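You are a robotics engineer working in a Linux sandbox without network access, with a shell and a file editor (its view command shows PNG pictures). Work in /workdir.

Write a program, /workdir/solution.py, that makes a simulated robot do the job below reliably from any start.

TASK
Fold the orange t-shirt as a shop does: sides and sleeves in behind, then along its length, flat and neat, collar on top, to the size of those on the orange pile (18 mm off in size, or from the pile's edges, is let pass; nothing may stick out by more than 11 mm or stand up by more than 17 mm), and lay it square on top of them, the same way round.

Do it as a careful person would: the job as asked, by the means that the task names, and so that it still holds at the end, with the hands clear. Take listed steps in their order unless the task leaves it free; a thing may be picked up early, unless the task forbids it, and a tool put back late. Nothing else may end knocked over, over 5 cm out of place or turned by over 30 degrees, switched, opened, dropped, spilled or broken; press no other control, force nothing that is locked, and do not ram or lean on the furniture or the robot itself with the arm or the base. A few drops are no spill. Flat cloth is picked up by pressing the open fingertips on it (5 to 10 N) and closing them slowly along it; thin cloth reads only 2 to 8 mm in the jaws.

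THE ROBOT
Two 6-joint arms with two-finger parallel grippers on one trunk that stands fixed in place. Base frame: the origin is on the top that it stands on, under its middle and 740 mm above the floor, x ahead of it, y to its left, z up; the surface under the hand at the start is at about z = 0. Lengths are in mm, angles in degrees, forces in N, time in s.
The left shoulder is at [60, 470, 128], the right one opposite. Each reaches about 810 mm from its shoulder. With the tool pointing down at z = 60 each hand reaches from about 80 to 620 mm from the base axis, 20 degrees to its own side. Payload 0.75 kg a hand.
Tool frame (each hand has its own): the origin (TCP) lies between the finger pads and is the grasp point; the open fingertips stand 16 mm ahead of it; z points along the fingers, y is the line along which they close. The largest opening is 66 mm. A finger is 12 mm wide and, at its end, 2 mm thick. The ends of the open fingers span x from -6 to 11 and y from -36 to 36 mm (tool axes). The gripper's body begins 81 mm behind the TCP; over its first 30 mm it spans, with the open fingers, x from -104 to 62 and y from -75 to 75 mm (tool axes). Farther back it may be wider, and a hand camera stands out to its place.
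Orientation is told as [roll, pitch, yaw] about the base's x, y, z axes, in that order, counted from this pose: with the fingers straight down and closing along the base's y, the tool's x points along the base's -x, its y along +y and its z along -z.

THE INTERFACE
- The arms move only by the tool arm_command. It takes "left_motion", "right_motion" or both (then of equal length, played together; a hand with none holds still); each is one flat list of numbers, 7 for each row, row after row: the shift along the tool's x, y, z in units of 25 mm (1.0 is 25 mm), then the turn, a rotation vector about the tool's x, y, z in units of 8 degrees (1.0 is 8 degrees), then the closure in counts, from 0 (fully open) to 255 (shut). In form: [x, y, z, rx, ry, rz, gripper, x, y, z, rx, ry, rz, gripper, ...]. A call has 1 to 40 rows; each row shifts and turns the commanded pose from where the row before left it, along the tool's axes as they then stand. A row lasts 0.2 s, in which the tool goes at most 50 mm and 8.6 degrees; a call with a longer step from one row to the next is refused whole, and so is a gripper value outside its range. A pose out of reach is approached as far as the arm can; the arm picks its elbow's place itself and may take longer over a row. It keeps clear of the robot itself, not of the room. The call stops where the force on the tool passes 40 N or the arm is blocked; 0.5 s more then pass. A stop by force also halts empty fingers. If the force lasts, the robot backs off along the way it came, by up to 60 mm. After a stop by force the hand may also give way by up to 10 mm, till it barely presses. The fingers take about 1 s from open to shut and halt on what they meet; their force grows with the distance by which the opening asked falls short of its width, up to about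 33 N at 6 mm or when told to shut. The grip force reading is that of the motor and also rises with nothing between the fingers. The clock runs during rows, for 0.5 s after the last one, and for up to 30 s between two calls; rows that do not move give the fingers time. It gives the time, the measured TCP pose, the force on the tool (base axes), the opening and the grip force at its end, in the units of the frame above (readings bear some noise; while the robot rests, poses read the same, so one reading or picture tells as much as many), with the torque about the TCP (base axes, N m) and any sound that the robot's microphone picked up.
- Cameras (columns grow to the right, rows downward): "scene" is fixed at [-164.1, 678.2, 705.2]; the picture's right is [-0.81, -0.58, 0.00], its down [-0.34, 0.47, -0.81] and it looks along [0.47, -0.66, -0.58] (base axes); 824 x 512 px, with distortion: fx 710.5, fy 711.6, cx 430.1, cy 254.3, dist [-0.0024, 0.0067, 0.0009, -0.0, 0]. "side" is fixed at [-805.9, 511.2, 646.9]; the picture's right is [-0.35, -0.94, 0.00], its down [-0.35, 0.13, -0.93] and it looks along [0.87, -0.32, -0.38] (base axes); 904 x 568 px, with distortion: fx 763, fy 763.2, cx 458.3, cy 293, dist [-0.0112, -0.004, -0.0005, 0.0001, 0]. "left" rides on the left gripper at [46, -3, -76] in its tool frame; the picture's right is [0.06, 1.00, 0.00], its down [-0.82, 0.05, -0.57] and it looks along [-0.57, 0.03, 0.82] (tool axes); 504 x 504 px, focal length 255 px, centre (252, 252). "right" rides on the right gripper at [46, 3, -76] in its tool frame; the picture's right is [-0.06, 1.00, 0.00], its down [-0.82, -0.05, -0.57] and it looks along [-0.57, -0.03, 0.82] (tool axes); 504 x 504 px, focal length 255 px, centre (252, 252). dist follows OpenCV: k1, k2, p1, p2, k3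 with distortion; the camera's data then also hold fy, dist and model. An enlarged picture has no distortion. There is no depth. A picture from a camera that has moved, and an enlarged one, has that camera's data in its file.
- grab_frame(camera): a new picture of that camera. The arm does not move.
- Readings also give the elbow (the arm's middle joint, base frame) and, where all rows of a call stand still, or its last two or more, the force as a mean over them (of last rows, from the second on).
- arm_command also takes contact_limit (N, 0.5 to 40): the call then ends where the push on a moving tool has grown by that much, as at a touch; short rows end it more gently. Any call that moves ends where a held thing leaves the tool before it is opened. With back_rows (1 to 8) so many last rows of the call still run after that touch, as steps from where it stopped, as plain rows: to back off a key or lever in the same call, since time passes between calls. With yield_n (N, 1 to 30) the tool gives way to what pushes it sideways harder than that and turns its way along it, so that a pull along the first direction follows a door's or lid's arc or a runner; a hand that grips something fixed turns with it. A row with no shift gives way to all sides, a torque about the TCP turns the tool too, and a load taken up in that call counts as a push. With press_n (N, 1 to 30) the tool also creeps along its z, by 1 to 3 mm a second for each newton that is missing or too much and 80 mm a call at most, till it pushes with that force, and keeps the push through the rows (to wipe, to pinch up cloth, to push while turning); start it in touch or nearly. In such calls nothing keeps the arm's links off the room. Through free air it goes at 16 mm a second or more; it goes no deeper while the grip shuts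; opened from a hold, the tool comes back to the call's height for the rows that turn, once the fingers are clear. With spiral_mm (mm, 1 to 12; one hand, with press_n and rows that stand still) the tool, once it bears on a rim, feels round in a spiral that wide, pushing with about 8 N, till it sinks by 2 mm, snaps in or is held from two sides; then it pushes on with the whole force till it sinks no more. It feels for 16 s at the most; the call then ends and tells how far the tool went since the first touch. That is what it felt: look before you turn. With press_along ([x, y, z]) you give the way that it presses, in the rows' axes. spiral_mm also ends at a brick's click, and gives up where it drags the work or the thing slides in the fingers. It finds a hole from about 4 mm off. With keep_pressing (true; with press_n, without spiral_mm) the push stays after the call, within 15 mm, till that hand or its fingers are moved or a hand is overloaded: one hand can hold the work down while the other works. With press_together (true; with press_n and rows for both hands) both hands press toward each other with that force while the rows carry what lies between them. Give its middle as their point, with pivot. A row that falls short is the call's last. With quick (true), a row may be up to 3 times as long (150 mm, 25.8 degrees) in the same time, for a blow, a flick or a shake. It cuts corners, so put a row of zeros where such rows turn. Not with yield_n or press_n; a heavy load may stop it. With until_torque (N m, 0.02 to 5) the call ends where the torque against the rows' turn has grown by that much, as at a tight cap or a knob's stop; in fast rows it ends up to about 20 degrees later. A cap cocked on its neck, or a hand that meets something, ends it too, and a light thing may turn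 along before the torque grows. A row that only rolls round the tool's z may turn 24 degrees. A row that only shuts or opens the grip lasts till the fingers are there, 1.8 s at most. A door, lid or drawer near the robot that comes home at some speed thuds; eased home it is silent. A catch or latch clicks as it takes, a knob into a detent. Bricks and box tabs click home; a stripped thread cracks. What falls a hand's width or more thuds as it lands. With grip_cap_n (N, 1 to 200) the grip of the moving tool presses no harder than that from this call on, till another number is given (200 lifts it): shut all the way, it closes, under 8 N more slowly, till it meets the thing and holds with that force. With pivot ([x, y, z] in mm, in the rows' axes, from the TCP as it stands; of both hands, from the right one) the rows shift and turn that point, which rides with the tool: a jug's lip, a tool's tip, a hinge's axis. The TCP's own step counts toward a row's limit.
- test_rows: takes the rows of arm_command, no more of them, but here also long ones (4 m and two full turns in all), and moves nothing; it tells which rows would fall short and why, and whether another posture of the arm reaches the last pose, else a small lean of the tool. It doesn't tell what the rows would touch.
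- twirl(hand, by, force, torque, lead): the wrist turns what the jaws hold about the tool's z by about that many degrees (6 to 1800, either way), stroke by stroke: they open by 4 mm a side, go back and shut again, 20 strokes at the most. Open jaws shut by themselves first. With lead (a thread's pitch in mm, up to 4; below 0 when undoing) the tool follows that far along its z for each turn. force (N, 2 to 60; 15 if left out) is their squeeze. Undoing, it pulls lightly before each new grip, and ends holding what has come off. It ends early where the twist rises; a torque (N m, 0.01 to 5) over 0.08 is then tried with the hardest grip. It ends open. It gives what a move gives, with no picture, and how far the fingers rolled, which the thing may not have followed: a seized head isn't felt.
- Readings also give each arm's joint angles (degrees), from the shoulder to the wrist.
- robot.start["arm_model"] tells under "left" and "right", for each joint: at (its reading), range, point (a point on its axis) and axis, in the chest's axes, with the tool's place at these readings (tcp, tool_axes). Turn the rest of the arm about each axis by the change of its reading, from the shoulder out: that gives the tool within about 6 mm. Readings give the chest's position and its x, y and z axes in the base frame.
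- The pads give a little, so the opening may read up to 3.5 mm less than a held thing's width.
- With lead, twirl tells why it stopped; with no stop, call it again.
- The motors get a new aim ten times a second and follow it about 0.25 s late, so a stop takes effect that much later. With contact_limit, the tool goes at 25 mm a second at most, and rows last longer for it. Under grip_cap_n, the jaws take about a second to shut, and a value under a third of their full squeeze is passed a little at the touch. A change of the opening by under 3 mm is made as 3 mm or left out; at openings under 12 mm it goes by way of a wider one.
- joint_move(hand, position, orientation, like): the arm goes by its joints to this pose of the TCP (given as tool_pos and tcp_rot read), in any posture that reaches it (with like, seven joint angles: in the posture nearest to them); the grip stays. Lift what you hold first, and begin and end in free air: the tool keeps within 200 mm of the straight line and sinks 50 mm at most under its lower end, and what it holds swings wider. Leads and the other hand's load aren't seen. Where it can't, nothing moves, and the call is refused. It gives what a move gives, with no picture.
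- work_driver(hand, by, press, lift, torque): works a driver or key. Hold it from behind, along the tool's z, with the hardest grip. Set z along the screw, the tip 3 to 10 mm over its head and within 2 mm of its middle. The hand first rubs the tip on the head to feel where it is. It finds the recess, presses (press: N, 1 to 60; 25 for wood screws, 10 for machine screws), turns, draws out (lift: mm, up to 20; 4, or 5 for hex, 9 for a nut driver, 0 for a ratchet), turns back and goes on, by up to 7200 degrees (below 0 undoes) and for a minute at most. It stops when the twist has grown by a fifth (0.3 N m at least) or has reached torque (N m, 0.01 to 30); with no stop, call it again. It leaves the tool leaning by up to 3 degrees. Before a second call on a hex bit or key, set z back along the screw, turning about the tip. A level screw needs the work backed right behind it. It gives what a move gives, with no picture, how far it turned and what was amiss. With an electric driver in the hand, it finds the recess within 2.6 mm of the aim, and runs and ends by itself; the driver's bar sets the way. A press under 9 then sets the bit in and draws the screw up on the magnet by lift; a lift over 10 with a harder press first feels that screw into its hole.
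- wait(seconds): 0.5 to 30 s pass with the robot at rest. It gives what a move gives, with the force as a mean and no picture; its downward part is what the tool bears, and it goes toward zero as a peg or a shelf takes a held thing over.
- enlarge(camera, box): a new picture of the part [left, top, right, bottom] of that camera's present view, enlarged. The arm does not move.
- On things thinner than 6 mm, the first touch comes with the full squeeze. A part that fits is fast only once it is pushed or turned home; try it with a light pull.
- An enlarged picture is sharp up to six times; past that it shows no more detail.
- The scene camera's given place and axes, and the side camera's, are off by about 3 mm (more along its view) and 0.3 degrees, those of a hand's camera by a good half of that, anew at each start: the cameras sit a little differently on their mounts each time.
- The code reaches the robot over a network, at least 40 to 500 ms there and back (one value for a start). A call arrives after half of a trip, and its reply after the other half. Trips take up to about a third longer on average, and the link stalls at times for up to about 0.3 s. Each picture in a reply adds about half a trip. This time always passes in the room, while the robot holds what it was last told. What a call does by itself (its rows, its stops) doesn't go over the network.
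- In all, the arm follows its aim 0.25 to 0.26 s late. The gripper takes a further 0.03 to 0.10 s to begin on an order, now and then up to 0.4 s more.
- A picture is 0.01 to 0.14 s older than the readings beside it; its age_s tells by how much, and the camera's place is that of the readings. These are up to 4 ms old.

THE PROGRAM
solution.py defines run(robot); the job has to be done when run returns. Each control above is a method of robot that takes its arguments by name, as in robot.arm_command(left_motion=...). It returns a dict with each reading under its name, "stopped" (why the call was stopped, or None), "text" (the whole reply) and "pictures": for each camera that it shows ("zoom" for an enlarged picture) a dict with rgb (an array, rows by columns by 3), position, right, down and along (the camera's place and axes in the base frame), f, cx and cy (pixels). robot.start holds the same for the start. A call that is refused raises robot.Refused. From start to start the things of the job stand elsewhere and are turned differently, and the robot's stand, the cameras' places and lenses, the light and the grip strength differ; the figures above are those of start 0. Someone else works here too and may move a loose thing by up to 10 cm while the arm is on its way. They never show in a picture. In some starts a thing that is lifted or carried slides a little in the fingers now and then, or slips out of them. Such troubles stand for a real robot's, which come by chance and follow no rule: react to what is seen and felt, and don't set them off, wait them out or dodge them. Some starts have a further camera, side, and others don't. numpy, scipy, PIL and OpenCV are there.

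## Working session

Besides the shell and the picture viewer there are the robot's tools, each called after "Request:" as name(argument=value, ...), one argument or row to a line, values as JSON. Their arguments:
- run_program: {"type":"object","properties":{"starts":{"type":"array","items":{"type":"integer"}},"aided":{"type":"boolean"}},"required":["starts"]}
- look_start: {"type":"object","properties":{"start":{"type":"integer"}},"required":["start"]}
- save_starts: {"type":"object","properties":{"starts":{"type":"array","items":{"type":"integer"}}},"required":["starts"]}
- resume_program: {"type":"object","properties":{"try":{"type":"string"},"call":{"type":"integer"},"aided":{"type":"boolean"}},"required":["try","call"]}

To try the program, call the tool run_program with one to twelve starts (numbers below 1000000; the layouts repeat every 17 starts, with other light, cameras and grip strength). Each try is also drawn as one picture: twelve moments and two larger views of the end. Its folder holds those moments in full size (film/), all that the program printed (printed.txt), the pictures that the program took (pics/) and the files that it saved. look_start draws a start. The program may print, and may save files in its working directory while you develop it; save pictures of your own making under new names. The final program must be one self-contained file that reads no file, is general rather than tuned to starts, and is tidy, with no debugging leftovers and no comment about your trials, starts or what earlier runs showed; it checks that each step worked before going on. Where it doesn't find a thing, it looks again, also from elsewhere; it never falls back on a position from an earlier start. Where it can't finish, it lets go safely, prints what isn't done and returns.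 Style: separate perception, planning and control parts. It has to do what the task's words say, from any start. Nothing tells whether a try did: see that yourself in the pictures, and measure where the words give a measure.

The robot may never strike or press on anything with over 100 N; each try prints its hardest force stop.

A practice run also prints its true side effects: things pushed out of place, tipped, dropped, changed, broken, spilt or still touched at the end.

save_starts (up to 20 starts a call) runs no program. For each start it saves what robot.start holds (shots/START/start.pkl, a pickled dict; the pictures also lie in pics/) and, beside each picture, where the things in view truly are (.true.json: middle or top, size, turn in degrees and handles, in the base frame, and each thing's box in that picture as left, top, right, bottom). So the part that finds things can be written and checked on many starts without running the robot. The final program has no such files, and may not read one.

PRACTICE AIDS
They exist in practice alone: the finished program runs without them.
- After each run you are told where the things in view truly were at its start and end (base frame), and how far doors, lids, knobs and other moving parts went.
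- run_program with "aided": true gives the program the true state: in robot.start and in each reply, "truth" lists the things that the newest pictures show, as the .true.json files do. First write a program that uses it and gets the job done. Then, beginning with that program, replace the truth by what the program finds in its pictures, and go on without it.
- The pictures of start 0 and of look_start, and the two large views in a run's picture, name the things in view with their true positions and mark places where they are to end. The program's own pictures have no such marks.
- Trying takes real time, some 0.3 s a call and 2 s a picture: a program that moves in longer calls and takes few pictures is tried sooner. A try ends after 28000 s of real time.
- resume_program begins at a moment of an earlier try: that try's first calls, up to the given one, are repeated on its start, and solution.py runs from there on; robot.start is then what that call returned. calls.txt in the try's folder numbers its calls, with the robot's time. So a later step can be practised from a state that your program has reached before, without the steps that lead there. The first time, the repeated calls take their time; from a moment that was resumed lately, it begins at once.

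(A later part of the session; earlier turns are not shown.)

```bash
cd /workdir; cat src/55_site.py src/57_moves.py
```

```text
# =============================================================================
# Planning: where to lay the cloth
# =============================================================================

MIDDLE = np.array([330.0, 0.0])              # of the table that both hands reach
RELAYING = 3.0                               # the cost of moving the shirt in its first fold


class Reach:
    """How hard a place is for a hand: about the lean in degrees that it takes at the table, over 60 if it's too far."""
    HEIGHTS = np.arange(10.0, 611.0, 120.0)
    CLOSING_STEP = 15.0

    def __init__(self):
        self.grid = Grid((-200.0, -700.0), (900.0, 700.0), 20.0)
        self.strain = np.array([self._layer(z) for z in self.HEIGHTS])
        self.pinching = np.array([self._pinch_layer(closing) for closing in np.arange(0.0, 180.0, self.CLOSING_STEP)])

    def _pinch_layer(self, closing):
        lean, spin = (part.ravel() for part in np.meshgrid(np.arange(-52.5, 53.0, 7.5), [closing - 90.0, closing + 90.0]))
        points, cost = at_height(self.grid.points(), 0.0), np.full(self.grid.shape, np.inf)
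        near = (norm(points - SHOULDER["left"]) < 800) & (points[..., 0] > 0)
        cost[near] = pinch_cost("left", points[near][:, None], spin, lean).min(1)
        return np.minimum(cost, 60.0 + 0.3 * ndimage.distance_transform_edt(np.isinf(cost)) * self.grid.step)

    def pinch(self, hand, points, closing, leeway):
        """The cost of pinches at these points that close along these bearings, give or take `leeway`."""
        column, row = np.moveaxis(self.grid.to_pixels(points[..., :2] * [1, SIDE[hand]]), -1, 0)
        costs = []
        for off in np.arange(-leeway, leeway + 1.0, self.CLOSING_STEP):
            layer = np.round(SIDE[hand] * (closing + off) / self.CLOSING_STEP) % len(self.pinching)
            costs.append(ndimage.map_coordinates(self.pinching, [layer, row, column], order=1, mode="nearest") + (off / 30.0) ** 2)
        return np.min(costs, 0)

    def _layer(self, z):
        tips = at_height(self.grid.points(), z)
        outward = bearing(tips - SHOULDER["left"])
        most = np.interp(z, [10.0, 250.0, 450.0], [60.0, 95.0, 115.0])
        strain = np.full(self.grid.shape, np.nan)
        for lean, aside in itertools.product(np.linspace(0.0, most, 13), (0, -35, 35, -70, 70, 180)):
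            todo = np.isnan(strain) & (norm(tips - SHOULDER["left"]) < 830)
            axes = leaned(heading(outward[todo] + aside) * lean, outward[todo])
            tcp = tips[todo] - TIP * axes[..., 2]
            able = joint_slack(inverse("left", tcp, axes) * [1, 1, 1, 1, 1, 0]) > 1.5
            able[able] = clearance(tcp[able], axes[able]) > 6
            strain[todo] = np.where(able, lean * 60.0 / most, np.nan)
        beyond = ndimage.distance_transform_edt(np.isnan(strain)) * self.grid.step
        return np.where(np.isnan(strain), 58.0 + 0.5 * beyond, strain)

    def __call__(self, hand, points):
        column, row = np.moveaxis(self.grid.to_pixels(points[..., :2] * [1, SIDE[hand]]), -1, 0)
        level = (points[..., 2] - self.HEIGHTS[0]) / (self.HEIGHTS[1] - self.HEIGHTS[0])
        return ndimage.map_coordinates(self.strain, [level, row, column], order=1, mode="nearest")


def crossed_arms(line):
    """A cost for the bearing from the right hand to the left one."""
    return (np.maximum(np.abs(wrap(line - 90.0)) - 70.0, 0) / 15.0) ** 2


class Placements:
    """Many ways to lay a frame on the table, to be costed all at once."""

    def __init__(self, reach, centres, angles):
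        self.reach = reach
        self.centre, self.angle = np.repeat(centres, len(angles), 0), np.tile(angles, len(centres))
        self.ahead = heading(self.angle)

    def points(self, local):
        """Points given as (along, across, height), for every placement."""
        along, across, height = np.asarray(local, float).T
        flat = self.centre[:, None] + along[:, None] * self.ahead[:, None] + across[:, None] * left_of(self.ahead)[:, None]
        return at_height(flat, height)

    def best(self, cost):
        index = cost.argmin()
        return shirt_frame(self.centre[index], self.angle[index]), cost[index]

    def nearest(self, frame):
        return (norm(self.centre - frame.centre) + 200.0 * norm(self.ahead - frame.ahead)).argmin()

    def strain(self, hand, local):
        """The cost of reaching all of these points."""
        need = self.reach(hand, self.points(local)).max(1)
        return (need / 40.0) ** 4 + (np.maximum(need - 52.0, 0) / 3.0) ** 2

    def crossing(self, hand, grips):
        """The cost of crossed arms when `hand` has the first of two grips."""
        return crossed_arms(self.angle + bearing(SIDE[hand] * (grips[0] - grips[1])))

    def drawing(self, hand, grips, way, depth, floor=0.0):
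        """The cost of drawing out cloth along `way` that `hand` holds at the first grip, the other hand at the second."""
        return self.crossing(hand, grips) + sum(
            self.strain(who, [(*(grip - way * part * depth), floor + 20 + part * depth) for part in (0, 0.5, 1)]) / 2
            for who, grip in zip((hand, OTHER[hand]), grips))


PUSH_GAP = 30.0                              # the fingers come down so far from what they are to push
PUSH_LEANS = np.arange(4.0, 53.0, 6.0)       # the fingers point at the pile's foot, which keeps the hand off its top
HARD_PUSH = 6.0                              # the cost of a posture that is too strained to push with


def foot_contact(pile, ways):
    """How the open fingers push the pile these ways without turning it: flat on a side, or with a corner between them.

    Returns the middle between their leading edges, from the pile's middle, and the direction in which they face.
    """
    local = ways @ pile.axes().T
    signs, slope = np.where(local < 0, -1.0, 1.0), bearing(np.abs(local))[..., None]
    facing = np.select([slope < 28.0, slope > 57.0], [np.array([1.0, 0.0]), np.array([0.0, 1.0])], unit([1.0, 1.0]))
    on_side = -np.abs(local) / np.max(np.abs(local) / (PILE_SIZE / 2), -1, keepdims=True).clip(1e-9)
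    touch = np.where(facing.min(-1, keepdims=True) > 0, FULL_OPENING / 2 * facing - PILE_SIZE / 2, on_side)
    return touch * signs @ pile.axes(), facing * signs @ pile.axes()


def pushing_postures(hand, flip, edges, facing):
    """For fingers whose leading edges are at these places: the fingertips, the spins, and the cost of each lean.

    With a `flip` of -1 the hand is turned half round.
    """
    tips = edges - at_height((8.5 - 2.5 * flip) * facing, 0.0)
    spins = np.broadcast_to(bearing(facing) + 90.0 * (1 - flip), len(tips))
    leans, spread = np.meshgrid(PUSH_LEANS, spins)
    costs = pinch_cost(hand, tips[:, None], spread, flip * leans)
    return tips, spins, costs - (leans / 25.0) ** 2 + ((leans - 22.0) / 20.0) ** 2


def pushing_costs(pile, starts, goal):
    """How hard it is to push the pile straight from these places to the goal."""
    shifts = goal - starts
    touch, facing = foot_contact(pile, unit(shifts))
    costs = [[pushing_postures(hand, flip, at_height(starts + touch + run, 0.0), facing)[2].min(1) for hand in HANDS for flip in (1, -1)]
             for run in (-PUSH_GAP * facing, shifts / 3, 2 * shifts / 3, shifts)]
    return np.minimum(np.min(costs, 1), 10 * HARD_PUSH).mean(0) * (norm(shifts) > 14.0)


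class Site:
    """The free part of the table, and the best places on it for each job."""

    def __init__(self, table, pile, reach):
        self.table, self.pile, self.reach = table, pile, reach
        self.grid = Grid((-400.0, -800.0), (1100.0, 800.0), 10.0)
        points = self.grid.points()
        self.to_edge = depth_inside(table, points)
        self.to_stand = np.min([norm(points) - 48.0] + [norm(points - SHOULDER[hand][:2]) - 110.0 for hand in HANDS], 0)
        self.to_things = np.minimum(self.to_stand, -depth_inside(pile.corners(), points))
        self.placements = Placements(reach, np.mgrid[130:620:16.0, -320:321:16.0].reshape(2, -1).T, np.arange(0.0, 360.0, 7.5))
        self.on_left = "left" if pile.ahead[0] > 0 else "right"      # the hand that has the shirt's left over the pile

    def above(self, place, gap):
        """The point this far above whatever lies at a place."""
        on_pile = depth_inside(self.pile.corners(30.0), place) > 0
        return at_height(place, gap + on_pile * (PILE_HEIGHT + 6.0))

    def room_for(self, centres):
        """The room that the pile would have at these places, from the robot's stand and the table's edge."""
        rim = centres[..., None, :] + self.pile.covering(25.0) - self.pile.centre
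        return np.minimum(self.grid.sample(self.to_stand, rim) - 15.0, self.grid.sample(self.to_edge, rim) - 10.0).min(-1)

    def crowding(self, points, from_things, from_edge):
        """A cost for points that are nearer than this to things or to the table's edge."""
        near = np.maximum(from_things - self.grid.sample(self.to_things, points), 0).max(-1)
        over = np.maximum(from_edge - self.grid.sample(self.to_edge, points), 0).max(-1)
        return (near / 15.0) ** 2 + (over / 15.0) ** 2

    def cloth_cost(self, along=(-np.inf, np.inf), across=(-np.inf, np.inf), from_things=18.0):
        """The cost of crowding the part of the flat shirt that lies within these limits."""
        cloth = np.vstack([PATTERN.points[::10], PATTERN_POLYGON, 0.7 * PATTERN.points[::16], 0.3 * PATTERN.points[::48]])
        cloth = np.clip(cloth, *np.array([along, across]).T)
        return self.crowding(self.placements.points(at_height(cloth, 0.0)), from_things, -5.0)

    @cache
    def taking_cost(self, hold, hand):
        """How ill each placement suits this hold, with `hand` at its first grip."""
        cost = self.placements.crossing(hand, hold.grips)
        for who, grip in zip((hand, OTHER[hand]), hold.grips):
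            points = self.placements.points([at_height(grip, 0.0)])
            cost = cost + self.reach.pinch(who, points[:, 0], self.placements.angle + hold.closing, hold.leeway)
            cost = cost + self.crowding(points, 45.0, 35.0)
        return cost

    @cache
    def laying_cost(self, hold, hand):
        """How ill each placement suits laying the shirt there by this hold, and the steps that follow."""
        cost = self.placements.drawing(hand, hold.grips, hold.way, hold.depth + 20.0)
        if hold is BY_SLEEVES:
            onward = [self.taking_cost(BY_HEM, who) for who in HANDS]
            return cost + self.cloth_cost(along=(-np.inf, 150.0)) + np.min(onward, 0)
        if hold is BY_HEM:
            onward = [self.taking_cost(side, who) + np.minimum(self.tucking_cost(side, who), self.relaying_cost(side, who))
                      for side in BY_SIDE.values() for who in HANDS]
            return cost + 1.5 * self.cloth_cost(across=(-235.0, 235.0)) + np.min(onward, 0)
        return cost + self.finishing_cost(hold)

    def relaying_cost(self, hold, hand):
        """The cost of folding the first side in by laying the whole shirt elsewhere."""
        return self.laying_cost(hold, hand).min() + RELAYING

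    @cache
    def tucking_cost(self, hold, hand):
        """The cost of folding the first side in where the shirt lies."""
        return self.placements.drawing(hand, hold.grips, hold.way, FLAP_DEPTH) + self.finishing_cost(hold)

    @cache
    def finishing_cost(self, first):
        """How ill each placement suits the steps after the fold that this hold makes."""
        side = int(first.way[1])
        second = BY_SIDE[-side]
        tucking = [self.taking_cost(second, hand) + self.placements.drawing(hand, second.grips, second.way, FLAP_DEPTH) for hand in HANDS]
        across = sorted((side * PACKET_WIDTH / 2, -side * 235.0))
        return 2.0 * self.cloth_cost(across=across) + np.min(tucking, 0) + self.strip_cost()

    @cache
    def strip_cost(self):
        """How ill each placement suits the last fold, with the pile moved beside it."""
        places = self.placements
        cost = self.taking_cost(BY_WAIST, self.on_left) + 2.0 * self.cloth_cost(across=(-PACKET_WIDTH / 2, PACKET_WIDTH / 2))
        cost = cost + places.drawing(self.on_left, BY_WAIST.grips, BY_WAIST.way / 2, BY_WAIST.depth)
        cost = cost + (wrap(places.angle - bearing(self.pile.ahead)) / 60.0) ** 2
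        good = np.argsort(cost)[:2500]
        strips = Box(places.centre[good, None], places.ahead[good, None], SHIRT_LENGTH + 20.0, PACKET_WIDTH + 20.0)
        staging = np.full(len(cost), 200.0)
        staging[good] = self.staging_costs(strips).min(1)
        return cost + staging

    @cache
    def stagings(self):
        """The best places for the pile to have the shirt laid on it with both hands: middles and costs."""
        pile = self.pile
        shifts = np.mgrid[-420:421:15.0, -420:421:15.0].reshape(2, -1).T
        places = Placements(self.reach, pile.point(*shifts.T), [bearing(pile.ahead)])
        grips = pair(WAIST_ALLOWANCE - PACKET_LENGTH / 2, BY_WAIST.grips[0, 1])
        cost = 2.0 * places.drawing(self.on_left, grips, BY_WAIST.way, BY_WAIST.depth + 30.0, PILE_HEIGHT)
        cost += norm(shifts) / 150.0 + 2.5 * (norm(shifts) > 0)
        cost += (np.minimum(self.room_for(places.centre) - min(self.room_for(pile.centre), 0.0), 0.0) / 8.0) ** 2
        best = np.argsort(cost)[:400]
        return places.centre[best], cost[best] + pushing_costs(pile, places.centre[best], pile.centre)

    def staging_costs(self, strip):
        """The costs of those places when the pile has to get there past a strip."""
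        centres, cost = self.stagings()
        room = np.min([strip.gap(replace(self.pile, centre=centres + part * (self.pile.centre - centres))) for part in (0, 0.3, 0.6)], 0)
        return cost + (np.maximum(20.0 - room, 0) / 6.0) ** 2

    def staging(self, strip):
        return replace(self.pile, centre=self.stagings()[0][self.staging_costs(strip).argmin()])

    def grasp_cost(self, grasp, hand):
        cost = sum(pinch.cost(who, self.pile) for who, pinch in grasp.pinches(hand).items())
        return cost + crossed_arms(bearing(SIDE[hand] * (grasp.points[0] - grasp.points[1]))) + self.crowding(grasp.points, 25.0, 15.0)

    def for_shaking_out(self, span, depth=350.0):
        """Where to lay cloth held at two far corners: their middle and the way to draw it."""
        places, half = self.placements, span / 2
        cloth = [(0, across, 0) for across in np.linspace(-half, half, 7)]
        cloth += [(-part * depth, across * half, 0) for part in (0.35, 0.7, 1.0) for across in np.linspace(-1, 1, 5) * (1.05 - 0.45 * part)]
        cost = self.crowding(places.points(cloth), 15.0, -20.0) / 1.5 + self.crowding(places.points(at_height(pair(0.0, half), 0.0)), 55.0, 10.0)
        cost += self.crowding(places.points([(-0.85 * depth, across, 0) for across in (-170, 0, 170)]), 40.0, 35.0) / 2
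        cost += np.min([places.strain(hand, [(-10, half, 10), (-300, 130, 10)]) + places.strain(OTHER[hand], [(-10, -half, 10), (-300, -130, 10)])
                        + places.drawing(hand, pair(0.0, half), np.array([1.0, 0.0]), depth) for hand in HANDS], 0)
        return places.best(cost)[0]

    def for_drawing_out(self, hand, length=560.0):
        """Where to draw out cloth that hangs from one hand: the place of its tail and the way to go."""
        places, run = self.placements, length - 70.0
        cost = places.strain(hand, [(0, 0, length + 30), (run / 2, 0, length / 2), (run, 0, 80)]) / 2
        cost += places.strain(OTHER[hand], [(-20, 0, 10), (60, 60, 10), (60, -60, 10), (140, 0, 10)]) * 3
        cost += self.crowding(places.points([(along, 0, 0) for along in (0, 80, 160)]), 110.0, 100.0) / 6
        cost += self.crowding(places.points([(along, 0, 0) for along in np.linspace(200, run, 5)]), 50.0, 60.0) / 40
        cost += 2.0 * (1 - SIDE[hand] * places.ahead[:, 1]) ** 2
        return places.best(cost)[0]


# =============================================================================
# Planning: whole moves
# =============================================================================

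PUSH_HEIGHT, PAT_HEIGHT = 9.0, PILE_HEIGHT + 4.0


def plan_drawing_out(hand, tip, posture, line, pile):
    """The path on which one hand lifts the cloth till it hangs free and draws it out along a line."""
    end = at_height(line.point(490.0, 0.0), 75.0)
    routes, _ = laying_routes({hand: tip}, {hand: end}, line.ahead, 555.0, run_up=-65.0)
    turns = ease(np.linspace(0, 1.6, len(routes[hand]))) * wrap(bearing(end - SHOULDER[hand]) - posture[1]) * 0.7
    return plan_carry(routes, {hand: posture}, turns, pile)[0]


def plan_shaking_out(starts, span, frame, site):
    """The paths on which both hands lift the cloth, taut between them, and lay it out in a frame."""
    tips, postures = ({hand: start[k] for hand, start in starts.items()} for k in (0, 1))
    across = left_of(frame.ahead) * np.sign(frame.ahead[0]) * (span / 2 + TAUT)
    ends = {hand: site.above(frame.centre + SIDE[hand] * across, 10.0) for hand in HANDS}
    routes, turns = laying_routes(tips, ends, frame.ahead, 360.0, 25.0)
    return plan_carry(routes, postures, turns, site.pile)[0]


def plan_lay(grasp, hand, middle, ahead, pile, floor=0.0, peels=(None,)):
    """Paths that take the shirt up and draw it out till the hands are either side of `middle`; None if the arms can't."""
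    hold, axes = grasp.hold, np.array([ahead, left_of(ahead)])
    span, line = norm(grasp.points[0] - grasp.points[1]), hold.grips[0] - hold.grips[1]
    slack = np.clip(norm(line) - span, 0.0, 16.0) if hold is BY_HEM else 0.0
    arm = unit(line) @ axes * ((span + slack) / 2 + (TAUT / 2 if hold is BY_WAIST else TAUT))
    ends = {who: at_height(middle + way * arm, floor + hold.touch.height) for who, way in ((hand, 1), (OTHER[hand], -1))}
    for run_up, peel in itertools.product((hold.run_up, 15.0), peels):
        routes, turns = laying_routes(grasp.tips(hand), ends, hold.way @ axes, hold.depth, run_up, floor, peel)
        paths, cost = plan_pinch_and_carry(grasp.pinches(hand), routes, turns, pile)
        trace("lay plan", run_up, cost, turns[-1])
        if cost < AWKWARD:
            return paths
    return None


def plan_lay_in_frame(grasp, hand, goal, pile):
    return plan_lay(grasp, hand, goal.point(*grasp.hold.grips.mean(0) - 6.0 * grasp.hold.way), goal.ahead, pile)


def plan_tuck(grasp, hand, strip, pile):
    """Paths that fold a side in where the shirt lies; None if the arms can't."""
    routes = tucking_routes(grasp.tips(hand), grasp.hold.way @ strip.axes(), grasp.hold.touch.height)
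    paths, cost = plan_pinch_and_carry(grasp.pinches(hand), routes, 0.0, pile)
    trace("tuck plan", cost)
    return paths if cost < AWKWARD else None


def plan_stacking(grasp, hand, strip, pile):
    """Paths that lift the strip by its waist and lay it, doubled, on the pile; None if the arms can't."""
    middle = pile.point(WAIST_ALLOWANCE - PACKET_LENGTH / 2, 0.0)
    peels = [part * BY_WAIST.depth * strip.ahead for part in (0.8, 0.4, 0.0)]
    return plan_lay(grasp, hand, middle, pile.ahead, pile, PILE_HEIGHT, peels)


def sliding_path(tips, spins, leans):
    axes = leaned(heading(spins) * leans[:, None], spins)
    return Path(tips - TIP * axes[..., 2], axes)


def plan_drag(pile, goal, height, count=13):
    """The hand and the path that slide the pile to the goal under the open fingertips; None if there is no way."""
    shift, leans, best = goal.centre - pile.centre, np.arange(-45.0, 46.0, 3.75), (np.inf,)
    for hand, grip, spin in itertools.product(HANDS, np.mgrid[-70:71:35.0, -60:61:30.0].reshape(2, -1).T, np.arange(0.0, 360.0, 22.5)):
        tips = at_height(np.linspace(0.0, shift, count) + pile.point(*grip), height)
        costs = pinch_cost(hand, tips[:, None], np.full((count, len(leans)), spin), np.tile(leans, (count, 1)))
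        lead = grip @ pile.axes() - 25.0 * unit(shift)
        cost = costs.min(1).max() + (dot(lead, unit(shift)) / 50.0) ** 2 + (dot(lead, left_of(unit(shift))) / 25.0) ** 2
        if cost < best[0]:
            lean = ndimage.gaussian_filter1d(leans[costs.argmin(1)], 1.0, mode="nearest")
            best = cost, hand, sliding_path(tips, np.full(count, spin), lean)
    trace("drag plan", best[0], pile.local(goal.centre))
    return best[1:] or None


def sweeps(edges, facing):
    """Ways for the fingers' leading edges to pass through as many of these places as can be: count, cost, hand and path."""
    for hand, flip in itertools.product(HANDS, (1, -1)):
        tips, spins, costs = pushing_postures(hand, flip, edges, facing)
        count = np.cumprod(costs.min(1) < HARD_PUSH).sum()
        if count > 3:
            leans = flip * ndimage.gaussian_filter1d(PUSH_LEANS[costs[:count].argmin(1)], 1.5, mode="nearest")
            yield count, costs[:count].min(1).max(), hand, sliding_path(tips[:count], spins[:count], leans)


def plan_push(site, pile, goal):
    """The hand and the path of the push that brings the pile nearest to the goal, and its shift; None if none helps."""
    wanted = goal.centre - pile.centre
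    best = np.inf, None
    for way in heading(bearing(wanted) + np.arange(-60.0, 61.0, 15.0)):
        touch, facing = foot_contact(pile, way)
        shifts = np.linspace(0.0, way @ wanted, 16)[:, None] * way
        if site.room_for(pile.centre + shifts).min() > min(site.room_for(np.array([pile.centre, goal.centre])).min(), 0.0) - 12.0:
            edges = at_height(pile.centre + touch + np.vstack([-PUSH_GAP * facing, shifts]), PUSH_HEIGHT)
            for count, cost, hand, path in sweeps(edges, facing):
                shift = shifts[count - 2]
                total = norm(wanted - shift) + 2.0 * cost + 3.0 * pushing_costs(pile, pile.centre + shift[None], goal.centre)[0]
                if total < best[0] and norm(wanted - shift) < norm(wanted) - 6.0:
                    best = total, (hand, path, shift)
    trace("push plan", pile.local(goal.centre), best[0], *([best[1][0], best[1][2] @ pile.axes().T] if best[1] else []))
    return best[1]


def plan_pat(place, outward, overhang):
    """The hand and the path that pat in cloth which stands out over the pile's edge at this place; None if no hand can."""
    edges = at_height(place + np.linspace(overhang + 20.0, -V['pat_in'], 6)[:, None] * outward, PAT_HEIGHT)
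    options = [option for option in sweeps(edges, -outward) if option[0] == len(edges)]
    return min(options, key=lambda option: option[1])[2:] if options else None


def pat_place(over, places):
    """The middle of the part of an edge that stands out most."""
    weight = np.maximum(over - over.max() + 5.0, 0.0)
    return np.clip(weight @ places / weight.sum(), *np.sort(places[[2, -3]], 0))


def home_between(found, now):
    """Where a pile that has shifted since it was found is to end: near both places, as far as that can be."""
    back = found.centre - now.centre
    return replace(now, centre=now.centre + back * min(0.5, 35.0 / max(norm(back), 1.0)))
```

```bash
cd /workdir; cat src/70_rig.py src/75_skills.py; cat dev/e6.py dev/rec.py dev/build.sh
```

```text
# =============================================================================
# Control
# =============================================================================

OPEN, SHUT = 0, 255
JOINT_FRICTION = 3.2                         # N; it shows as an upward force on a hand that moves down


def closure_for(opening):
    return int(round(255 * (1 - opening / FULL_OPENING)))


def stepped(pose, row):
    tcp, axes = pose
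    return tcp + axes @ row[:3], axes @ from_rotvec(row[3:6])


class Rig:
    """The two arms and the cameras, in true (calibrated) coordinates."""

    def __init__(self, robot):
        self.robot = robot
        self.reading = robot.start
        self.calibration = Calibration(robot.start)
        self.aim = {hand: read_pose(robot.start, hand) for hand in HANDS}
        self.closure = {hand: closure_for(min(self.gap(hand), FULL_OPENING)) for hand in HANDS}

    def gap(self, hand):
        return self.reading[hand + "_finger_gap"]

    def pressure(self, hand):
        """The force with which a hand that has come down presses on what is under it."""
        return self.reading[hand + "_wrist_force"][2] - JOINT_FRICTION

    def joints(self, hand):
        return inverse(hand, *read_pose(self.reading, hand)) + self.calibration.joint_offsets(hand)

    def pose(self, hand):
        return forward(hand, self.joints(hand))

    def target(self, hand):
        """The pose that the hand was last told to take."""
        return forward(hand, inverse(hand, *self.aim[hand]) + self.calibration.joint_offsets(hand))

    def tip(self, hand):
        tcp, axes = self.pose(hand)
        return tcp + TIP * axes[:, 2]

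    def look(self, camera):
        return View(camera, self.robot.grab_frame(camera=camera)["pictures"][camera], self.calibration)

    def zoom(self, camera, box):
        reply = self.robot.enlarge(camera=camera, box=[int(edge) for edge in box])
        return View(camera, reply["pictures"]["zoom"], self.calibration)

    def send(self, rows, **options):
        """Play rows (shift, turn and closure for each hand); returns how many were played before the call ended."""
        motions = {hand + "_motion": np.round(np.asarray(part, float) / [25, 25, 25, 8, 8, 8, 1], 5).ravel().tolist()
                   for hand, part in rows.items()}
        try:
            self.reading = self.robot.arm_command(**motions, **options)
        except self.robot.Refused as refusal:
            self.reading = self.robot.wait(seconds=0.5)
            self.aim.update({hand: read_pose(self.reading, hand) for hand in rows})
            raise Trouble("the robot refused a move") from refusal
        aims = {hand: list(itertools.accumulate(part, stepped, initial=self.aim[hand])) for hand, part in rows.items()}
        stopped = self.reading["stopped"]
        ends = [int(row) for row in re.findall(r"(?:stopped in|as the arm can:) row (\d+)", self.reading["text"])]
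        played = min(ends + [len(part) for part in rows.values() if not (stopped and ends)],
                     key=lambda row: sum(norm(aims[hand][row][0] - read_pose(self.reading, hand)[0]) for hand in rows))
        for hand, part in rows.items():
            self.closure[hand] = int(part[played - 1][6])
            rebased = stopped or "press_n" in options or hand + " hand out of reach" in self.reading["text"]
            self.aim[hand] = read_pose(self.reading, hand) if rebased else aims[hand][played]
        if stopped and "held thing" not in stopped:
            raise Trouble("the arms were stopped on their way")
        return played

    def follow(self, paths, speed=45.0, turning=8.0, closure=None, rest=0, **options):
        """Move the hands together along their paths, at most `speed` mm and `turning` degrees a row."""
        count = max(len(path.tcp) for path in paths.values())
        paths = {hand: path.stretched(count) for hand, path in paths.items()}
        effort = np.max([path.effort(speed, turning) for path in paths.values()], 0)
        effort = np.r_[0.0, np.cumsum(effort + 1e-6)]
        steps = np.ones(int(np.ceil(effort[-1] + 0.8 * (effort[-1] > 1.2))))
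        steps[[0, -1]] = 0.6
        index = np.r_[np.interp(np.cumsum(steps) / steps.sum() * effort[-1], effort, np.arange(count)), [count - 1.0] * rest]
        while len(index):
            rows = {}
            for hand, path in paths.items():
                told = self._as_told(hand, path.at(index[:40]))
                rows[hand] = np.column_stack([told, np.full(len(told), (closure or {}).get(hand, self.closure[hand]))])
            longest = max(max(norm(part[:, :3]).max() / 50.0, norm(part[:, 3:6]).max() / 8.6) for part in rows.values())
            index = index[self.send(rows, **options, **({"quick": True} if longest > 0.995 else {})):]

    def _as_told(self, hand, path):
        """The steps, in the tool's own axes, that make the true hand pass through these poses."""
        joints = nearest_joints(hand, path.tcp, path.axes) - self.calibration.joint_offsets(hand)
        joints = nearest_joints(hand, *forward(hand, joints))
        told = straight_path(self.aim[hand]) + Path(*forward(hand, joints))
        before = np.swapaxes(told.axes[:-1], 1, 2)
        return np.column_stack([np.einsum("nij,nj->ni", before, np.diff(told.tcp, axis=0)),
                                to_rotvec(before @ told.axes[1:])])

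    def travel(self, goals, closure=None, rest=0):
        """Move empty hands through the air to these poses, one after the other if they would meet."""
        paths = {hand: free_path(hand, self.target(hand), goal, floor=130.0) for hand, goal in goals.items()}
        turns = [list(paths)]
        if len(paths) == 2:
            spheres = {hand: arm_spheres(hand, path.tcp, path.axes) for hand, path in paths.items()}
            if arms_gap(*spheres.values())[3:-3].min() < 5.0:
                first = max(paths, key=lambda hand: min(arms_gap(spheres[hand], spheres[OTHER[hand]][0]).min(),
                                                        arms_gap(spheres[hand][-1], spheres[OTHER[hand]]).min()))
                turns = [[first], [OTHER[first]]]
        for hands in turns:
            self.follow({hand: paths[hand] for hand in hands}, speed=70.0, turning=16.0, closure=closure, rest=rest)

    def shift(self, shifts, **options):
        """Move the hands by these vectors without turning them."""
        paths = {}
        for hand, vector in shifts.items():
            tcp, axes = self.target(hand)
            paths[hand] = straight_path((tcp, axes), (tcp + vector, axes))
        self.follow(paths, **options)

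    def fingers(self, closures, rows=4):
        """Open or shut the fingers over so many rows, in which the hands all but stand still."""
        steps = np.outer((-1.0) ** np.arange(rows + 1), [0.0, 0.0, 0.6, 0.0, 0.0, 0.0])
        share = np.minimum(np.arange(1, rows + 2) / rows, 1.0)
        ramps = {hand: np.column_stack([steps, np.round(self.closure[hand] + share * (goal - self.closure[hand]))])
                 for hand, goal in closures.items()}
        if self.send(ramps) < rows:
            self.send({hand: np.r_[np.zeros(6), goal][None] for hand, goal in closures.items()})


class Handler:
    """What the hands can do with cloth: look at it, pinch it, carry it and let it go."""
    HOVER = 24.0

    def __init__(self, rig):
        self.rig = rig
        self.lookouts = Lookouts(rig.calibration)
        self.holding = set()

    def look_at(self, points, rounds=1, hands=HANDS, used=None):
        """Pictures of these points, from places that differ."""
        rig, seen, views = self.rig, np.zeros(len(points)), []
        used = {hand: [] for hand in hands} if used is None else used
        for _ in range(rounds):
            goals = {}
            for hand in hands:
                joints, seen = self.lookouts.choose(hand, points, seen, rig.joints(hand), used[hand])
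                used[hand].append(joints)
                goals[hand] = forward(hand, joints)
            with suppress(Trouble):
                rig.travel(goals, closure={hand: OPEN for hand in hands}, rest=1)
            views += [rig.look(hand) for hand in hands]
        return views

    def start_of(self, hand):
        """A hand's fingertips, and its tilt and spin, from which its next path begins."""
        tcp, axes = self.rig.target(hand)
        return tcp + TIP * axes[:, 2], tilt_and_spin(axes)

    def aim_error(self, hand, pose):
        return pose[0] + TIP * pose[1][:, 2] - self.rig.tip(hand)

    def press(self, poses, opening, force):
        """Set the open fingertips down on the cloth in these poses, and press with this force."""
        rig = self.rig
        goals = {hand: (tcp + 60.0 * UP, axes) for hand, (tcp, axes) in poses.items()}
        for hand in set(HANDS) - set(poses) - self.holding:
            goals[hand] = parked(hand)
        rig.travel(goals, closure={hand: closure_for(opening) for hand in poses})
        rig.follow({hand: straight_path(rig.target(hand), (tcp + self.HOVER * UP, axes)) for hand, (tcp, axes) in poses.items()},
                   speed=25.0)
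        rig.shift({hand: self.aim_error(hand, pose) + pressing_offset(hand, *pose, force) for hand, pose in poses.items()}, speed=12.0)
        for _ in range(3):
            excess = {hand: rig.pressure(hand) - force for hand in poses}
            amends = {hand: np.clip(excess[hand], -8.0, 12.0) * compliance(hand, poses[hand][0]) * UP
                      for hand in poses if not -2.5 < excess[hand] < 6.0}
            if not amends:
                break
            rig.shift(amends, speed=12.0, rest=1)
        return {hand: rig.pressure(hand) for hand in poses}

    def drag(self, hand, path):
        """Slide the pile along under the open fingertips."""
        self.press({hand: (path.tcp[0], path.axes[0])}, FULL_OPENING, 11.0)
        depth = self.rig.target(hand)[0][2] - path.tcp[0, 2]
        self.rig.follow({hand: Path(path.tcp + depth * UP, path.axes)}, speed=24.0, turning=6.0, press_n=8.0)
        trace("dragged", self.aim_error(hand, (path.tcp[-1], path.axes[-1])), self.rig.pressure(hand))
        self.rig.shift({hand: 60.0 * UP}, speed=25.0)

    def push(self, hand, path, opening=FULL_OPENING):
        """Come down at the start of a level path, sweep along it with the open fingers, back off and rise."""
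        rig, start = self.rig, (path.tcp[0], path.axes[0])
        rig.travel({hand: (at_height(start[0], 140.0), start[1]), OTHER[hand]: parked(OTHER[hand])}, closure={hand: closure_for(opening)})
        rig.follow({hand: straight_path(rig.target(hand), (start[0] + 6.0 * UP, start[1]))}, speed=25.0)
        error = self.aim_error(hand, start) + 6.0 * UP
        rig.follow({hand: straight_path(rig.target(hand)) + Path(path.tcp + error, path.axes)}, speed=22.0, turning=6.0)
        trace("pushed", error, self.aim_error(hand, (path.tcp[-1], path.axes[-1])), tilt_and_spin(path.axes[-1])[0], rig.pressure(hand))
        tcp, axes = rig.target(hand)
        back = tcp + 22.0 * unit((path.tcp[0] - path.tcp[1]) * [1, 1, 0]) + 8.0 * UP
        rig.follow({hand: straight_path((tcp, axes), (back, axes), (at_height(back, 140.0), axes))}, speed=25.0)

    def pinch(self, poses, touch=Touch()):
        """Pinch up the cloth in these poses; raises Trouble if a hand stays empty."""
        force = self.press(poses, touch.opening, touch.force)
        self.holding |= set(poses)
        self.rig.fingers({hand: SHUT for hand in poses}, touch.rows)
        trace("pinched", *[x for h in poses for x in (h, self.aim_error(h, poses[h]), self.rig.gap(h), tilt_and_spin(poses[h][1])[0], force[h])])
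        self.check_hold()

    def empty(self):
        """The hands that should hold cloth and don't."""
        return sorted(hand for hand in self.holding if self.rig.gap(hand) < 0.8)

    def check_hold(self):
        if self.empty():
            raise Trouble("the %s hand holds no cloth" % self.empty()[0])

    def carry(self, paths, speed):
        self.rig.follow(paths, speed=speed)
        self.check_hold()

    def lay(self, paths, hold, frame):
        """Pinch the cloth at the start of these paths, carry it along them and let it go at their end, in this frame."""
        self.pinch({hand: (path.tcp[0], path.axes[0]) for hand, path in paths.items()}, hold.touch)
        self.carry(paths, hold.speed)
        if hold not in (BY_SLEEVES, BY_HEM):
            self.rig.shift({hand: self.aim_error(hand, (path.tcp[-1], path.axes[-1])) for hand, path in paths.items()}, speed=10.0, rest=1)
        trace("placed", *[x for h, p in paths.items() for x in (h, self.rig.tip(h), self.aim_error(h, (p.tcp[-1], p.axes[-1])), tilt_and_spin(p.axes[-1])[0], self.rig.pressure(h))])
        self.let_go(list(paths), hold.touch.release, hold.touch.stroke * hold.way @ frame.axes())

    def let_go(self, hands, opening=Touch.release, stroke=np.zeros(2)):
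        """Open the fingers, draw them off the cloth along a vector, and rise."""
        self.rig.fingers({hand: closure_for(opening) for hand in hands}, rows=3)
        self.holding -= set(hands)
        paths = {}
        for hand in hands:
            tip, (tilt, spin) = self.start_of(hand)
            route = tip + at_height(np.outer([0.0, 0.5, 1.0, 1.0, 1.0], stroke), np.array([0.0, 1.0, 3.0, 35.0, 70.0]))
            paths[hand] = carry_path(hand, route, spin, tilt, None, wish=tilt)[0]
        self.rig.follow(paths, speed=25.0)

    def put_down(self):
        """Lower whatever the hands still hold towards the middle of the table, let it go, and lift them clear."""
        for hand in sorted(HANDS, key=lambda hand: (hand in self.holding, self.rig.gap(hand))):
            tip, (tilt, spin) = self.start_of(hand)
            with suppress(Trouble):
                if hand in self.holding and hand not in self.empty() and tip[2] > 110.0:
                    route = np.linspace(tip, at_height(MIDDLE + [0.0, SIDE[hand] * 110.0], 85.0), 15)
                    self.rig.follow({hand: carry_path(hand, route, spin, tilt, None)[0]}, speed=35.0)
            with suppress(Trouble):
                if hand in self.holding or tip[2] < 110.0:
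                    self.let_go([hand])
                if tip[2] > 110.0:
                    self.rig.travel({hand: parked(hand)})
        self.holding.clear()


def compliance(hand, place):
    """By how many mm the soft arm gives for each newton with which it presses on this place."""
    return (norm((place - SHOULDER[hand])[:2]) / 570.0) ** 2


def pressing_offset(hand, tcp, axes, force):
    """Where to aim from a place on the table so that the soft arm, which slides outward, presses on that place."""
    lean = np.sqrt(max(1 - axes[2, 2] ** 2, 0.0))
    touch = 1.6 + lean * (11.0 if axes[2, 0] < 0 else 6.0)
    return at_height(-0.3 * force * unit((tcp - SHOULDER[hand])[:2]), touch - force * compliance(hand, tcp))


def parked(hand):
    """A pose on the hand's own side, out of the other one's way."""
    return np.array([330.0, SIDE[hand] * 450.0, 260.0]), TOOL_DOWN

BASE=dict(time=380.,disc_tol=30.,stray_tol=20.,width_tol=40.,length_tol=50.,tuck_in=160.,tuck_up=165.,pat_min=8.,pat_in=2.,pat_open=40.)
def DEV_zoom(job,tag,centre=None,half=300.):
    if tag not in('first','strip','stacked','back'): return
    rig=job.rig
    if centre is None: P=job.top.grid.points()[job.top.mask]; centre=(P.min(0)+P.max(0))/2
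    for name,pic in rig.robot.start['pictures'].items():
        if name in HANDS: continue
        v=View(name,pic,rig.calibration); px=v.project(np.vstack([at_height(centre+heading(np.arange(0,360,30.))*half,z) for z in(0.,70.)])); H,W=v.rgb.shape[:2]
        lo,hi=np.maximum(px.min(0),0),np.minimum(px.max(0),[W,H])
        if (hi-lo>40).all():
            try: rig.zoom(name,[*lo,*hi])
            except Exception as e: trace('zoom refused',e)
    trace('zoomed',tag); truth()
def DEV_look(job,tag): DEV_zoom(job,tag,job.pile.centre,185.)
def DEV_apply(V):
    global STRIP_WIDTH,TAPER,WAIST_ALLOWANCE
    STRIP_WIDTH,TAPER=V.get('strip',(STRIP_WIDTH,TAPER)); WAIST_ALLOWANCE=V.get('waist_end',WAIST_ALLOWANCE)
    object.__setattr__(BY_WAIST,'grips',pair(V.get('waist',BY_WAIST.grips[0,0]),STRIP_WIDTH/2-V.get('waist_in',28.)))
    for side,h in BY_SIDE.items(): object.__setattr__(h,'grips',np.array([on_crease(203.0, side), on_crease(-230.0, side)]))
    for name,holds in dict(hem=[BY_HEM],side=BY_SIDE.values(),waist_touch=[BY_WAIST],sleeve=[BY_SLEEVES]).items():
        for h in holds: object.__setattr__(h,'touch',replace(h.touch,**V.get(name,{})))
def experiment(rec):
    global trace, truth, V
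    trace=rec.note
    def truth():
        for t in rec.truth or []:
            if t['name']=='orange t-shirt': rec.note('truth',np.array(t['own_corners']+[t['neck']]),100*t['lies_open'],t['top_z'])
            elif t['name'].startswith('folded'): rec.note('ptruth',np.array(t['centre']),t['yaw']+90)
    key=round(float(np.sum(np.array(rec.start['pictures']['scene']['position'])*[1,7,31])),1)
    V={**BASE,**VARIANTS.get(key,{})}; trace(VARIANTS.get(key))
    DEV_apply(V); job=Job(rec)
    try: job.run()
    except Trouble as t: trace('gave up',t); print('gave up',t); job.hands.put_down()

# ---- development recorder ----
import pickle as _pickle, time as _time, traceback as _tb
class Recorder:
    def __init__(s,robot):
        s._r=robot; s.start=robot.start; s.Refused=robot.Refused; s.log=[('start',{},s._slim(robot.start))]; s.truth=robot.start.get('truth'); s.f=open('trace.txt','w'); s.t=0; s.t0=_time.time(); s.extra={}
    def _slim(s,o):
        o=dict(o); o['pictures']={c:{**p,'rgb':cv2.imencode('.png',p['rgb'])[1].tobytes()} for c,p in o.get('pictures',{}).items()}; return o
    def note(s,*a):
        t=' '.join(str(np.round(x,1).tolist()) if isinstance(x,(np.ndarray,float)) else str(x) for x in a); s.f.write(f'# {t}\n'); s.f.flush(); s.log.append(('note',{},t))
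    def __getattr__(s,name):
        def call(**k):
            t=_time.time(); o=getattr(s._r,name)(**k); dt=_time.time()-t
            s.log.append((name,k,s._slim(o))); s.truth=o.get('truth') or s.truth
            n=sum(1 for e in s.log if e[0] not in('note','start'))
            if 'left_tool_pos' in o:
                hs=[h for h in HANDS if h+'_motion' in k] or HANDS
                odd=[l for l in o['text'].split('\n') if not l.startswith(('time_s','left_','right_','chest','left joints','right joints'))]
                s.f.write(f"{n} {name} rows={len(k.get(hs[0]+'_motion',[]))//7} t={o['time_s']} real={dt:.0f} { {a:b for a,b in k.items() if 'motion' not in a} } "+' '.join(f"{h[0]}:{o[h+'_tool_pos']} F{o[h+'_wrist_force']} g{o[h+'_finger_gap']}" for h in hs)+(f" STOP {o['stopped']}" if o['stopped'] else '')+(' '+str(odd) if odd else '')+'\n')
            else: s.f.write(f"{n} {name} {k} real={dt:.0f}\n")
            s.f.flush(); return o
        return call
    def shirt(s):
        return [t for t in s.truth if t['name']=='orange t-shirt'][0]
    def close(s):
        _pickle.dump((s.log,s.extra),open('log.pkl','wb')); print('real',round(_time.time()-s.t0))
def run(robot):
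    rec=Recorder(robot)
    try: experiment(rec)
    except Exception: print(_tb.format_exc()[-900:])
    finally: rec.close()
#!/bin/bash
cd /workdir; cat src/*.py "$@" > solution.py; python3 -c "
import ast;ast.parse(open('solution.py').read())"; date
```

```bash
cd /workdir; cat dev/env.py dev/states.py dev/recog.py dev/seq.py; cat dev/sim/job.py; wc -l dev/sim/*.py; ls runs | sed 's/_start.*//' | uniq -c
```

```text
import glob,pickle,sys,time,os,json
for _f in sorted(glob.glob('/workdir/src/*.py')): exec(compile(open(_f).read(),_f,'exec'))
def trace(*a): pass
np.set_printoptions(precision=1,suppress=True,linewidth=200)
def show(ims,cols,path='/tmp/a.png',size=None):
    if size: ims=[cv2.resize(i,size,interpolation=cv2.INTER_AREA) for i in ims]
    H=max(i.shape[0] for i in ims); W=max(i.shape[1] for i in ims)
    ims=[np.pad(i if i.ndim==3 else np.dstack([i]*3),((0,H-i.shape[0]+2),(0,W-i.shape[1]+2),(0,0))) for i in ims]; ims+=[ims[0]*0]*(-len(ims)%cols)
    cv2.imwrite(path,np.vstack([np.hstack(ims[i:i+cols]) for i in range(0,len(ims),cols)])[...,::-1])
def label(im,t,pos=(4,14)):
    im=np.ascontiguousarray(im); cv2.putText(im,str(t),pos,0,0.45,(0,0,0),3); cv2.putText(im,str(t),pos,0,0.45,(255,255,0),1); return im
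def loadlog(run):
    d=glob.glob(f'/workdir/runs/{run}')[0]
    L,X=pickle.load(open(d+'/log.pkl','rb'))
    for n,k,o in L:
        if n!='note':
            for p in o['pictures'].values(): p['rgb']=cv2.imdecode(np.frombuffer(p['rgb'],'u1'),1)
    return L,X
# cache of all real inspections: top views with truth
exec(open('/workdir/dev/tops.py').read().split("if __name__")[0])
def states(run):
    f=f'/tmp/states_{run}.pkl'
    if not os.path.exists(f):
        out=[]
        for i in inspections(run):
            t=[t for t in i['truth'] or [] if t['name']=='orange t-shirt']; top=TopView(i['views'],pile=i['pile']); top.detail=None
            out.append(dict(run=run,call=i['call'],tag=i['tag'],top=top,pile=i['pile'],truth=t[0] if t else None))
        pickle.dump(out,open(f,'wb'))
    return pickle.load(open(f,'rb'))
def allstates(pat): return [s for r in sorted(glob.glob('/workdir/runs/'+pat)) for s in states(r.split('/')[-1])]
def picture(s,px=255,span=680,marks=()):
    top=s['top']; P=top.grid.points()[top.mask]; c=(P.min(0)+P.max(0))/2; g=Grid(c-span/2,c+span/2,span/(px-1))
    im=cv2.remap(cv2.GaussianBlur(top.rgb,(0,0),0.5),top.grid.to_pixels(g.points()).astype('f4'),None,1)[:px,:px]; im=np.clip(im*(215/np.percentile(top.rgb[top.mask][:,0],70)),0,255).astype('u1')
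    pt=lambda p:tuple(g.to_pixels(np.array(p,float)).round().astype(int).tolist())
    if s.get('truth'):
        for p,col in zip(s['truth']['own_corners']+[s['truth']['neck']],[(0,0,255)]*2+[(0,200,0)]*2+[(255,0,255)]): cv2.circle(im,pt(p),3,col,-1)
    for m,col in marks:
        if np.ndim(m)==1: cv2.circle(im,pt(m),6,col,1)
        else: cv2.polylines(im,[np.array([pt(p) for p in m],np.int32)],True,col,1)
    return label(im,f"{s['run'].replace('_start',':')} {s['call']} {s['tag']}")
exec(open('/workdir/dev/states.py').read()); exec(open('/workdir/dev/e6.py').read()); V=BASE
import multiprocessing as mp
S=[s for p in sys.argv[1:] for r in sorted(glob.glob('/workdir/runs/'+p)) if os.path.exists(r+'/log.pkl') for s in states(r.split('/')[-1]) if s['tag'] in('shake','lay','spread','hem','sleeve','trouble')]
def go(k):
    s=S[k]; n=Sighting(s['top']); marks=[]
    for g in spreading_grasps(n)[:2]:
        for p in g.points: marks.append((p[:2],(0,255,255) if g.hold is BY_HEM else (255,255,255)))
    return label(picture(s,150,720,marks),'c '*bool(n.collar)+(f'h{n.hem.width:.0f} ' if n.hem else '')+'UP '*n.face_up+'FLAT'*bool(n.flat),(4,145))
with mp.get_context('fork').Pool(2) as p: show(p.map(go,range(len(S))),10)
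# usage: seq.py px run-globs : all inspections in rows
exec(open('/workdir/dev/states.py').read()); import multiprocessing as mp
px=int(sys.argv[1]); runs=[r.split('/')[-1] for p in sys.argv[2:] for r in sorted(glob.glob('/workdir/runs/'+p),key=lambda r:int(r.split('start')[1]))]
def go(r): return [picture({**s,'run':r.split('start')[1]},px,720) for s in states(r) if s['tag']!='tail' and s['top'].mask.sum()>100]
with mp.get_context('fork').Pool(2) as p: R=[r for r in p.map(go,runs,1) if r]
n=1560//(px+2); show([r[k] if k<len(r) else r[0]*0 for r in R for k in range(-(-len(r)//n)*n)],n)
# usage: job.py state layouts...   closed loop on the surrogate
exec(open('/workdir/dev/sim/robot.py').read()); exec(open('/workdir/dev/sim/lab.py').read().split('\n',1)[1]); import traceback
SRC=''.join(open(f).read() for f in sorted(glob.glob('/workdir/src/*.py')))+open('/workdir/dev/e6.py').read()
def initial(kind,n,kw):
    table,pc,pa,heap=WORLDS[n%17]; rng=np.random.default_rng(n); c=Cloth(**kw); heap=np.array(heap,float).reshape(-1,3).mean(0)
    if kind=='heap':
        c.place(shirt_frame(heap[:2],rng.uniform(0,360)),rng.random()<.5); p=c.X[rng.integers(c.inner)]*[1,1,0]
        c.pinch({'left':(p,down(0))}); c.move({'left':[p,at_height(heap,560.),at_height(heap+rng.normal(0,40,3),250.),at_height(heap+rng.normal(0,30,3),70.)]},450); c.release()
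    return c
def go(job):
    kind,n,var=job; out=[]; ims=[]; G={}; exec(compile(SRC,'sol','exec'),G); G['calibrate']=lambda *a:1.0; t0=time.time()
    c=initial(kind,n,ENS[var.get('cloth',n%4)]); G['V']={**G['BASE'],**var}; G['DEV_apply'](G['V'])
    if kind!='heap':
        table,pc,pa,heap=WORLDS[n%17]; site=G['Site'](table,G['Box'](np.array(pc,float),heading(pa) if np.ndim(pa)==0 else np.array(pa),244.,215.),G['Reach']())
        c.place(site.placements.best(site.laying_cost(G['BY_HEM'],HANDS[n%2]))[0],kind=='up')
    r=SimRobot(n%17,c,slop=1.5,seed=n); r.extra={}; r.warn=lambda *a:(out.append('! '+fmt(*a)) if not out[-1].startswith('! '+a[0]) else 0)
    def trace(*a):
        out.append(fmt(round(r.t),*a)); open(f'/tmp/job{n}.txt','w').write('\n'.join(out))
        if time.time()-t0>150: raise RuntimeError('slow')
        if a[0] in('inspect','packet'):
            X=c.X; mid=(X.min(0)+X.max(0))[:2]/2; final=a[0]=='packet'
            ims.append(label(ortho(c,c.pile.centre if final else mid,340 if final else 680,170,bearing(c.pile.ahead) if final else 0),fmt(n,round(r.t),a[0] if final else a[1])))
            if final: out.append('RESULT '+fmt(box_of(c,c.pile),c.X[:,2].max()-41))
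    G['DEV_zoom']=G['DEV_look']=lambda *a:0
    G['trace']=trace; G['truth']=lambda:0; out.append('')
    try: j=G['Job'](r); j.run()
    except G['Trouble'] as t: out.append('GAVE UP '+str(t))
    except Exception: out.append('ERROR '+traceback.format_exc()[-700:])
    out.append('END '+fmt(r.t,'pile',*c.pile.offset_from(r.home),box_of(c,c.pile),'real',time.time()-t0)); open(f'/tmp/job{n}.txt','w').write('\n'.join(out)); pickle.dump(ims,open(f'/tmp/job{n}.pkl','wb'))
    print(n,*[o for o in out if o.startswith(('!','RES','GAVE','ERR','END')) or 'trouble' in o.split()[1:2]],sep=' | ',flush=True); return ims
if __name__=='__main__':
    var=eval(os.environ.get('VAR','{}')); R=pmap(go,[(sys.argv[1],int(n),var) for n in sys.argv[2:]]); show(sum(R,[]),9)
  129 dev/sim/cloth.py
  176 dev/sim/jit.py
   32 dev/sim/job.py
  131 dev/sim/kernels.py
   18 dev/sim/lab.py
   19 dev/sim/replay.py
   95 dev/sim/robot.py
   24 dev/sim/stack.py
    7 dev/sim/t1.py
    5 dev/sim/t2.py
   15 dev/sim/t3.py
    9 dev/sim/t4.py
  660 total
      1 002
      1 003
      4 004
      6 005
     12 006
      5 007
     12 009
      1 010
      1 011
     12 012
      8 013
     12 014
      1 015
      1 016
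      1 017
      1 018
     12 019
```

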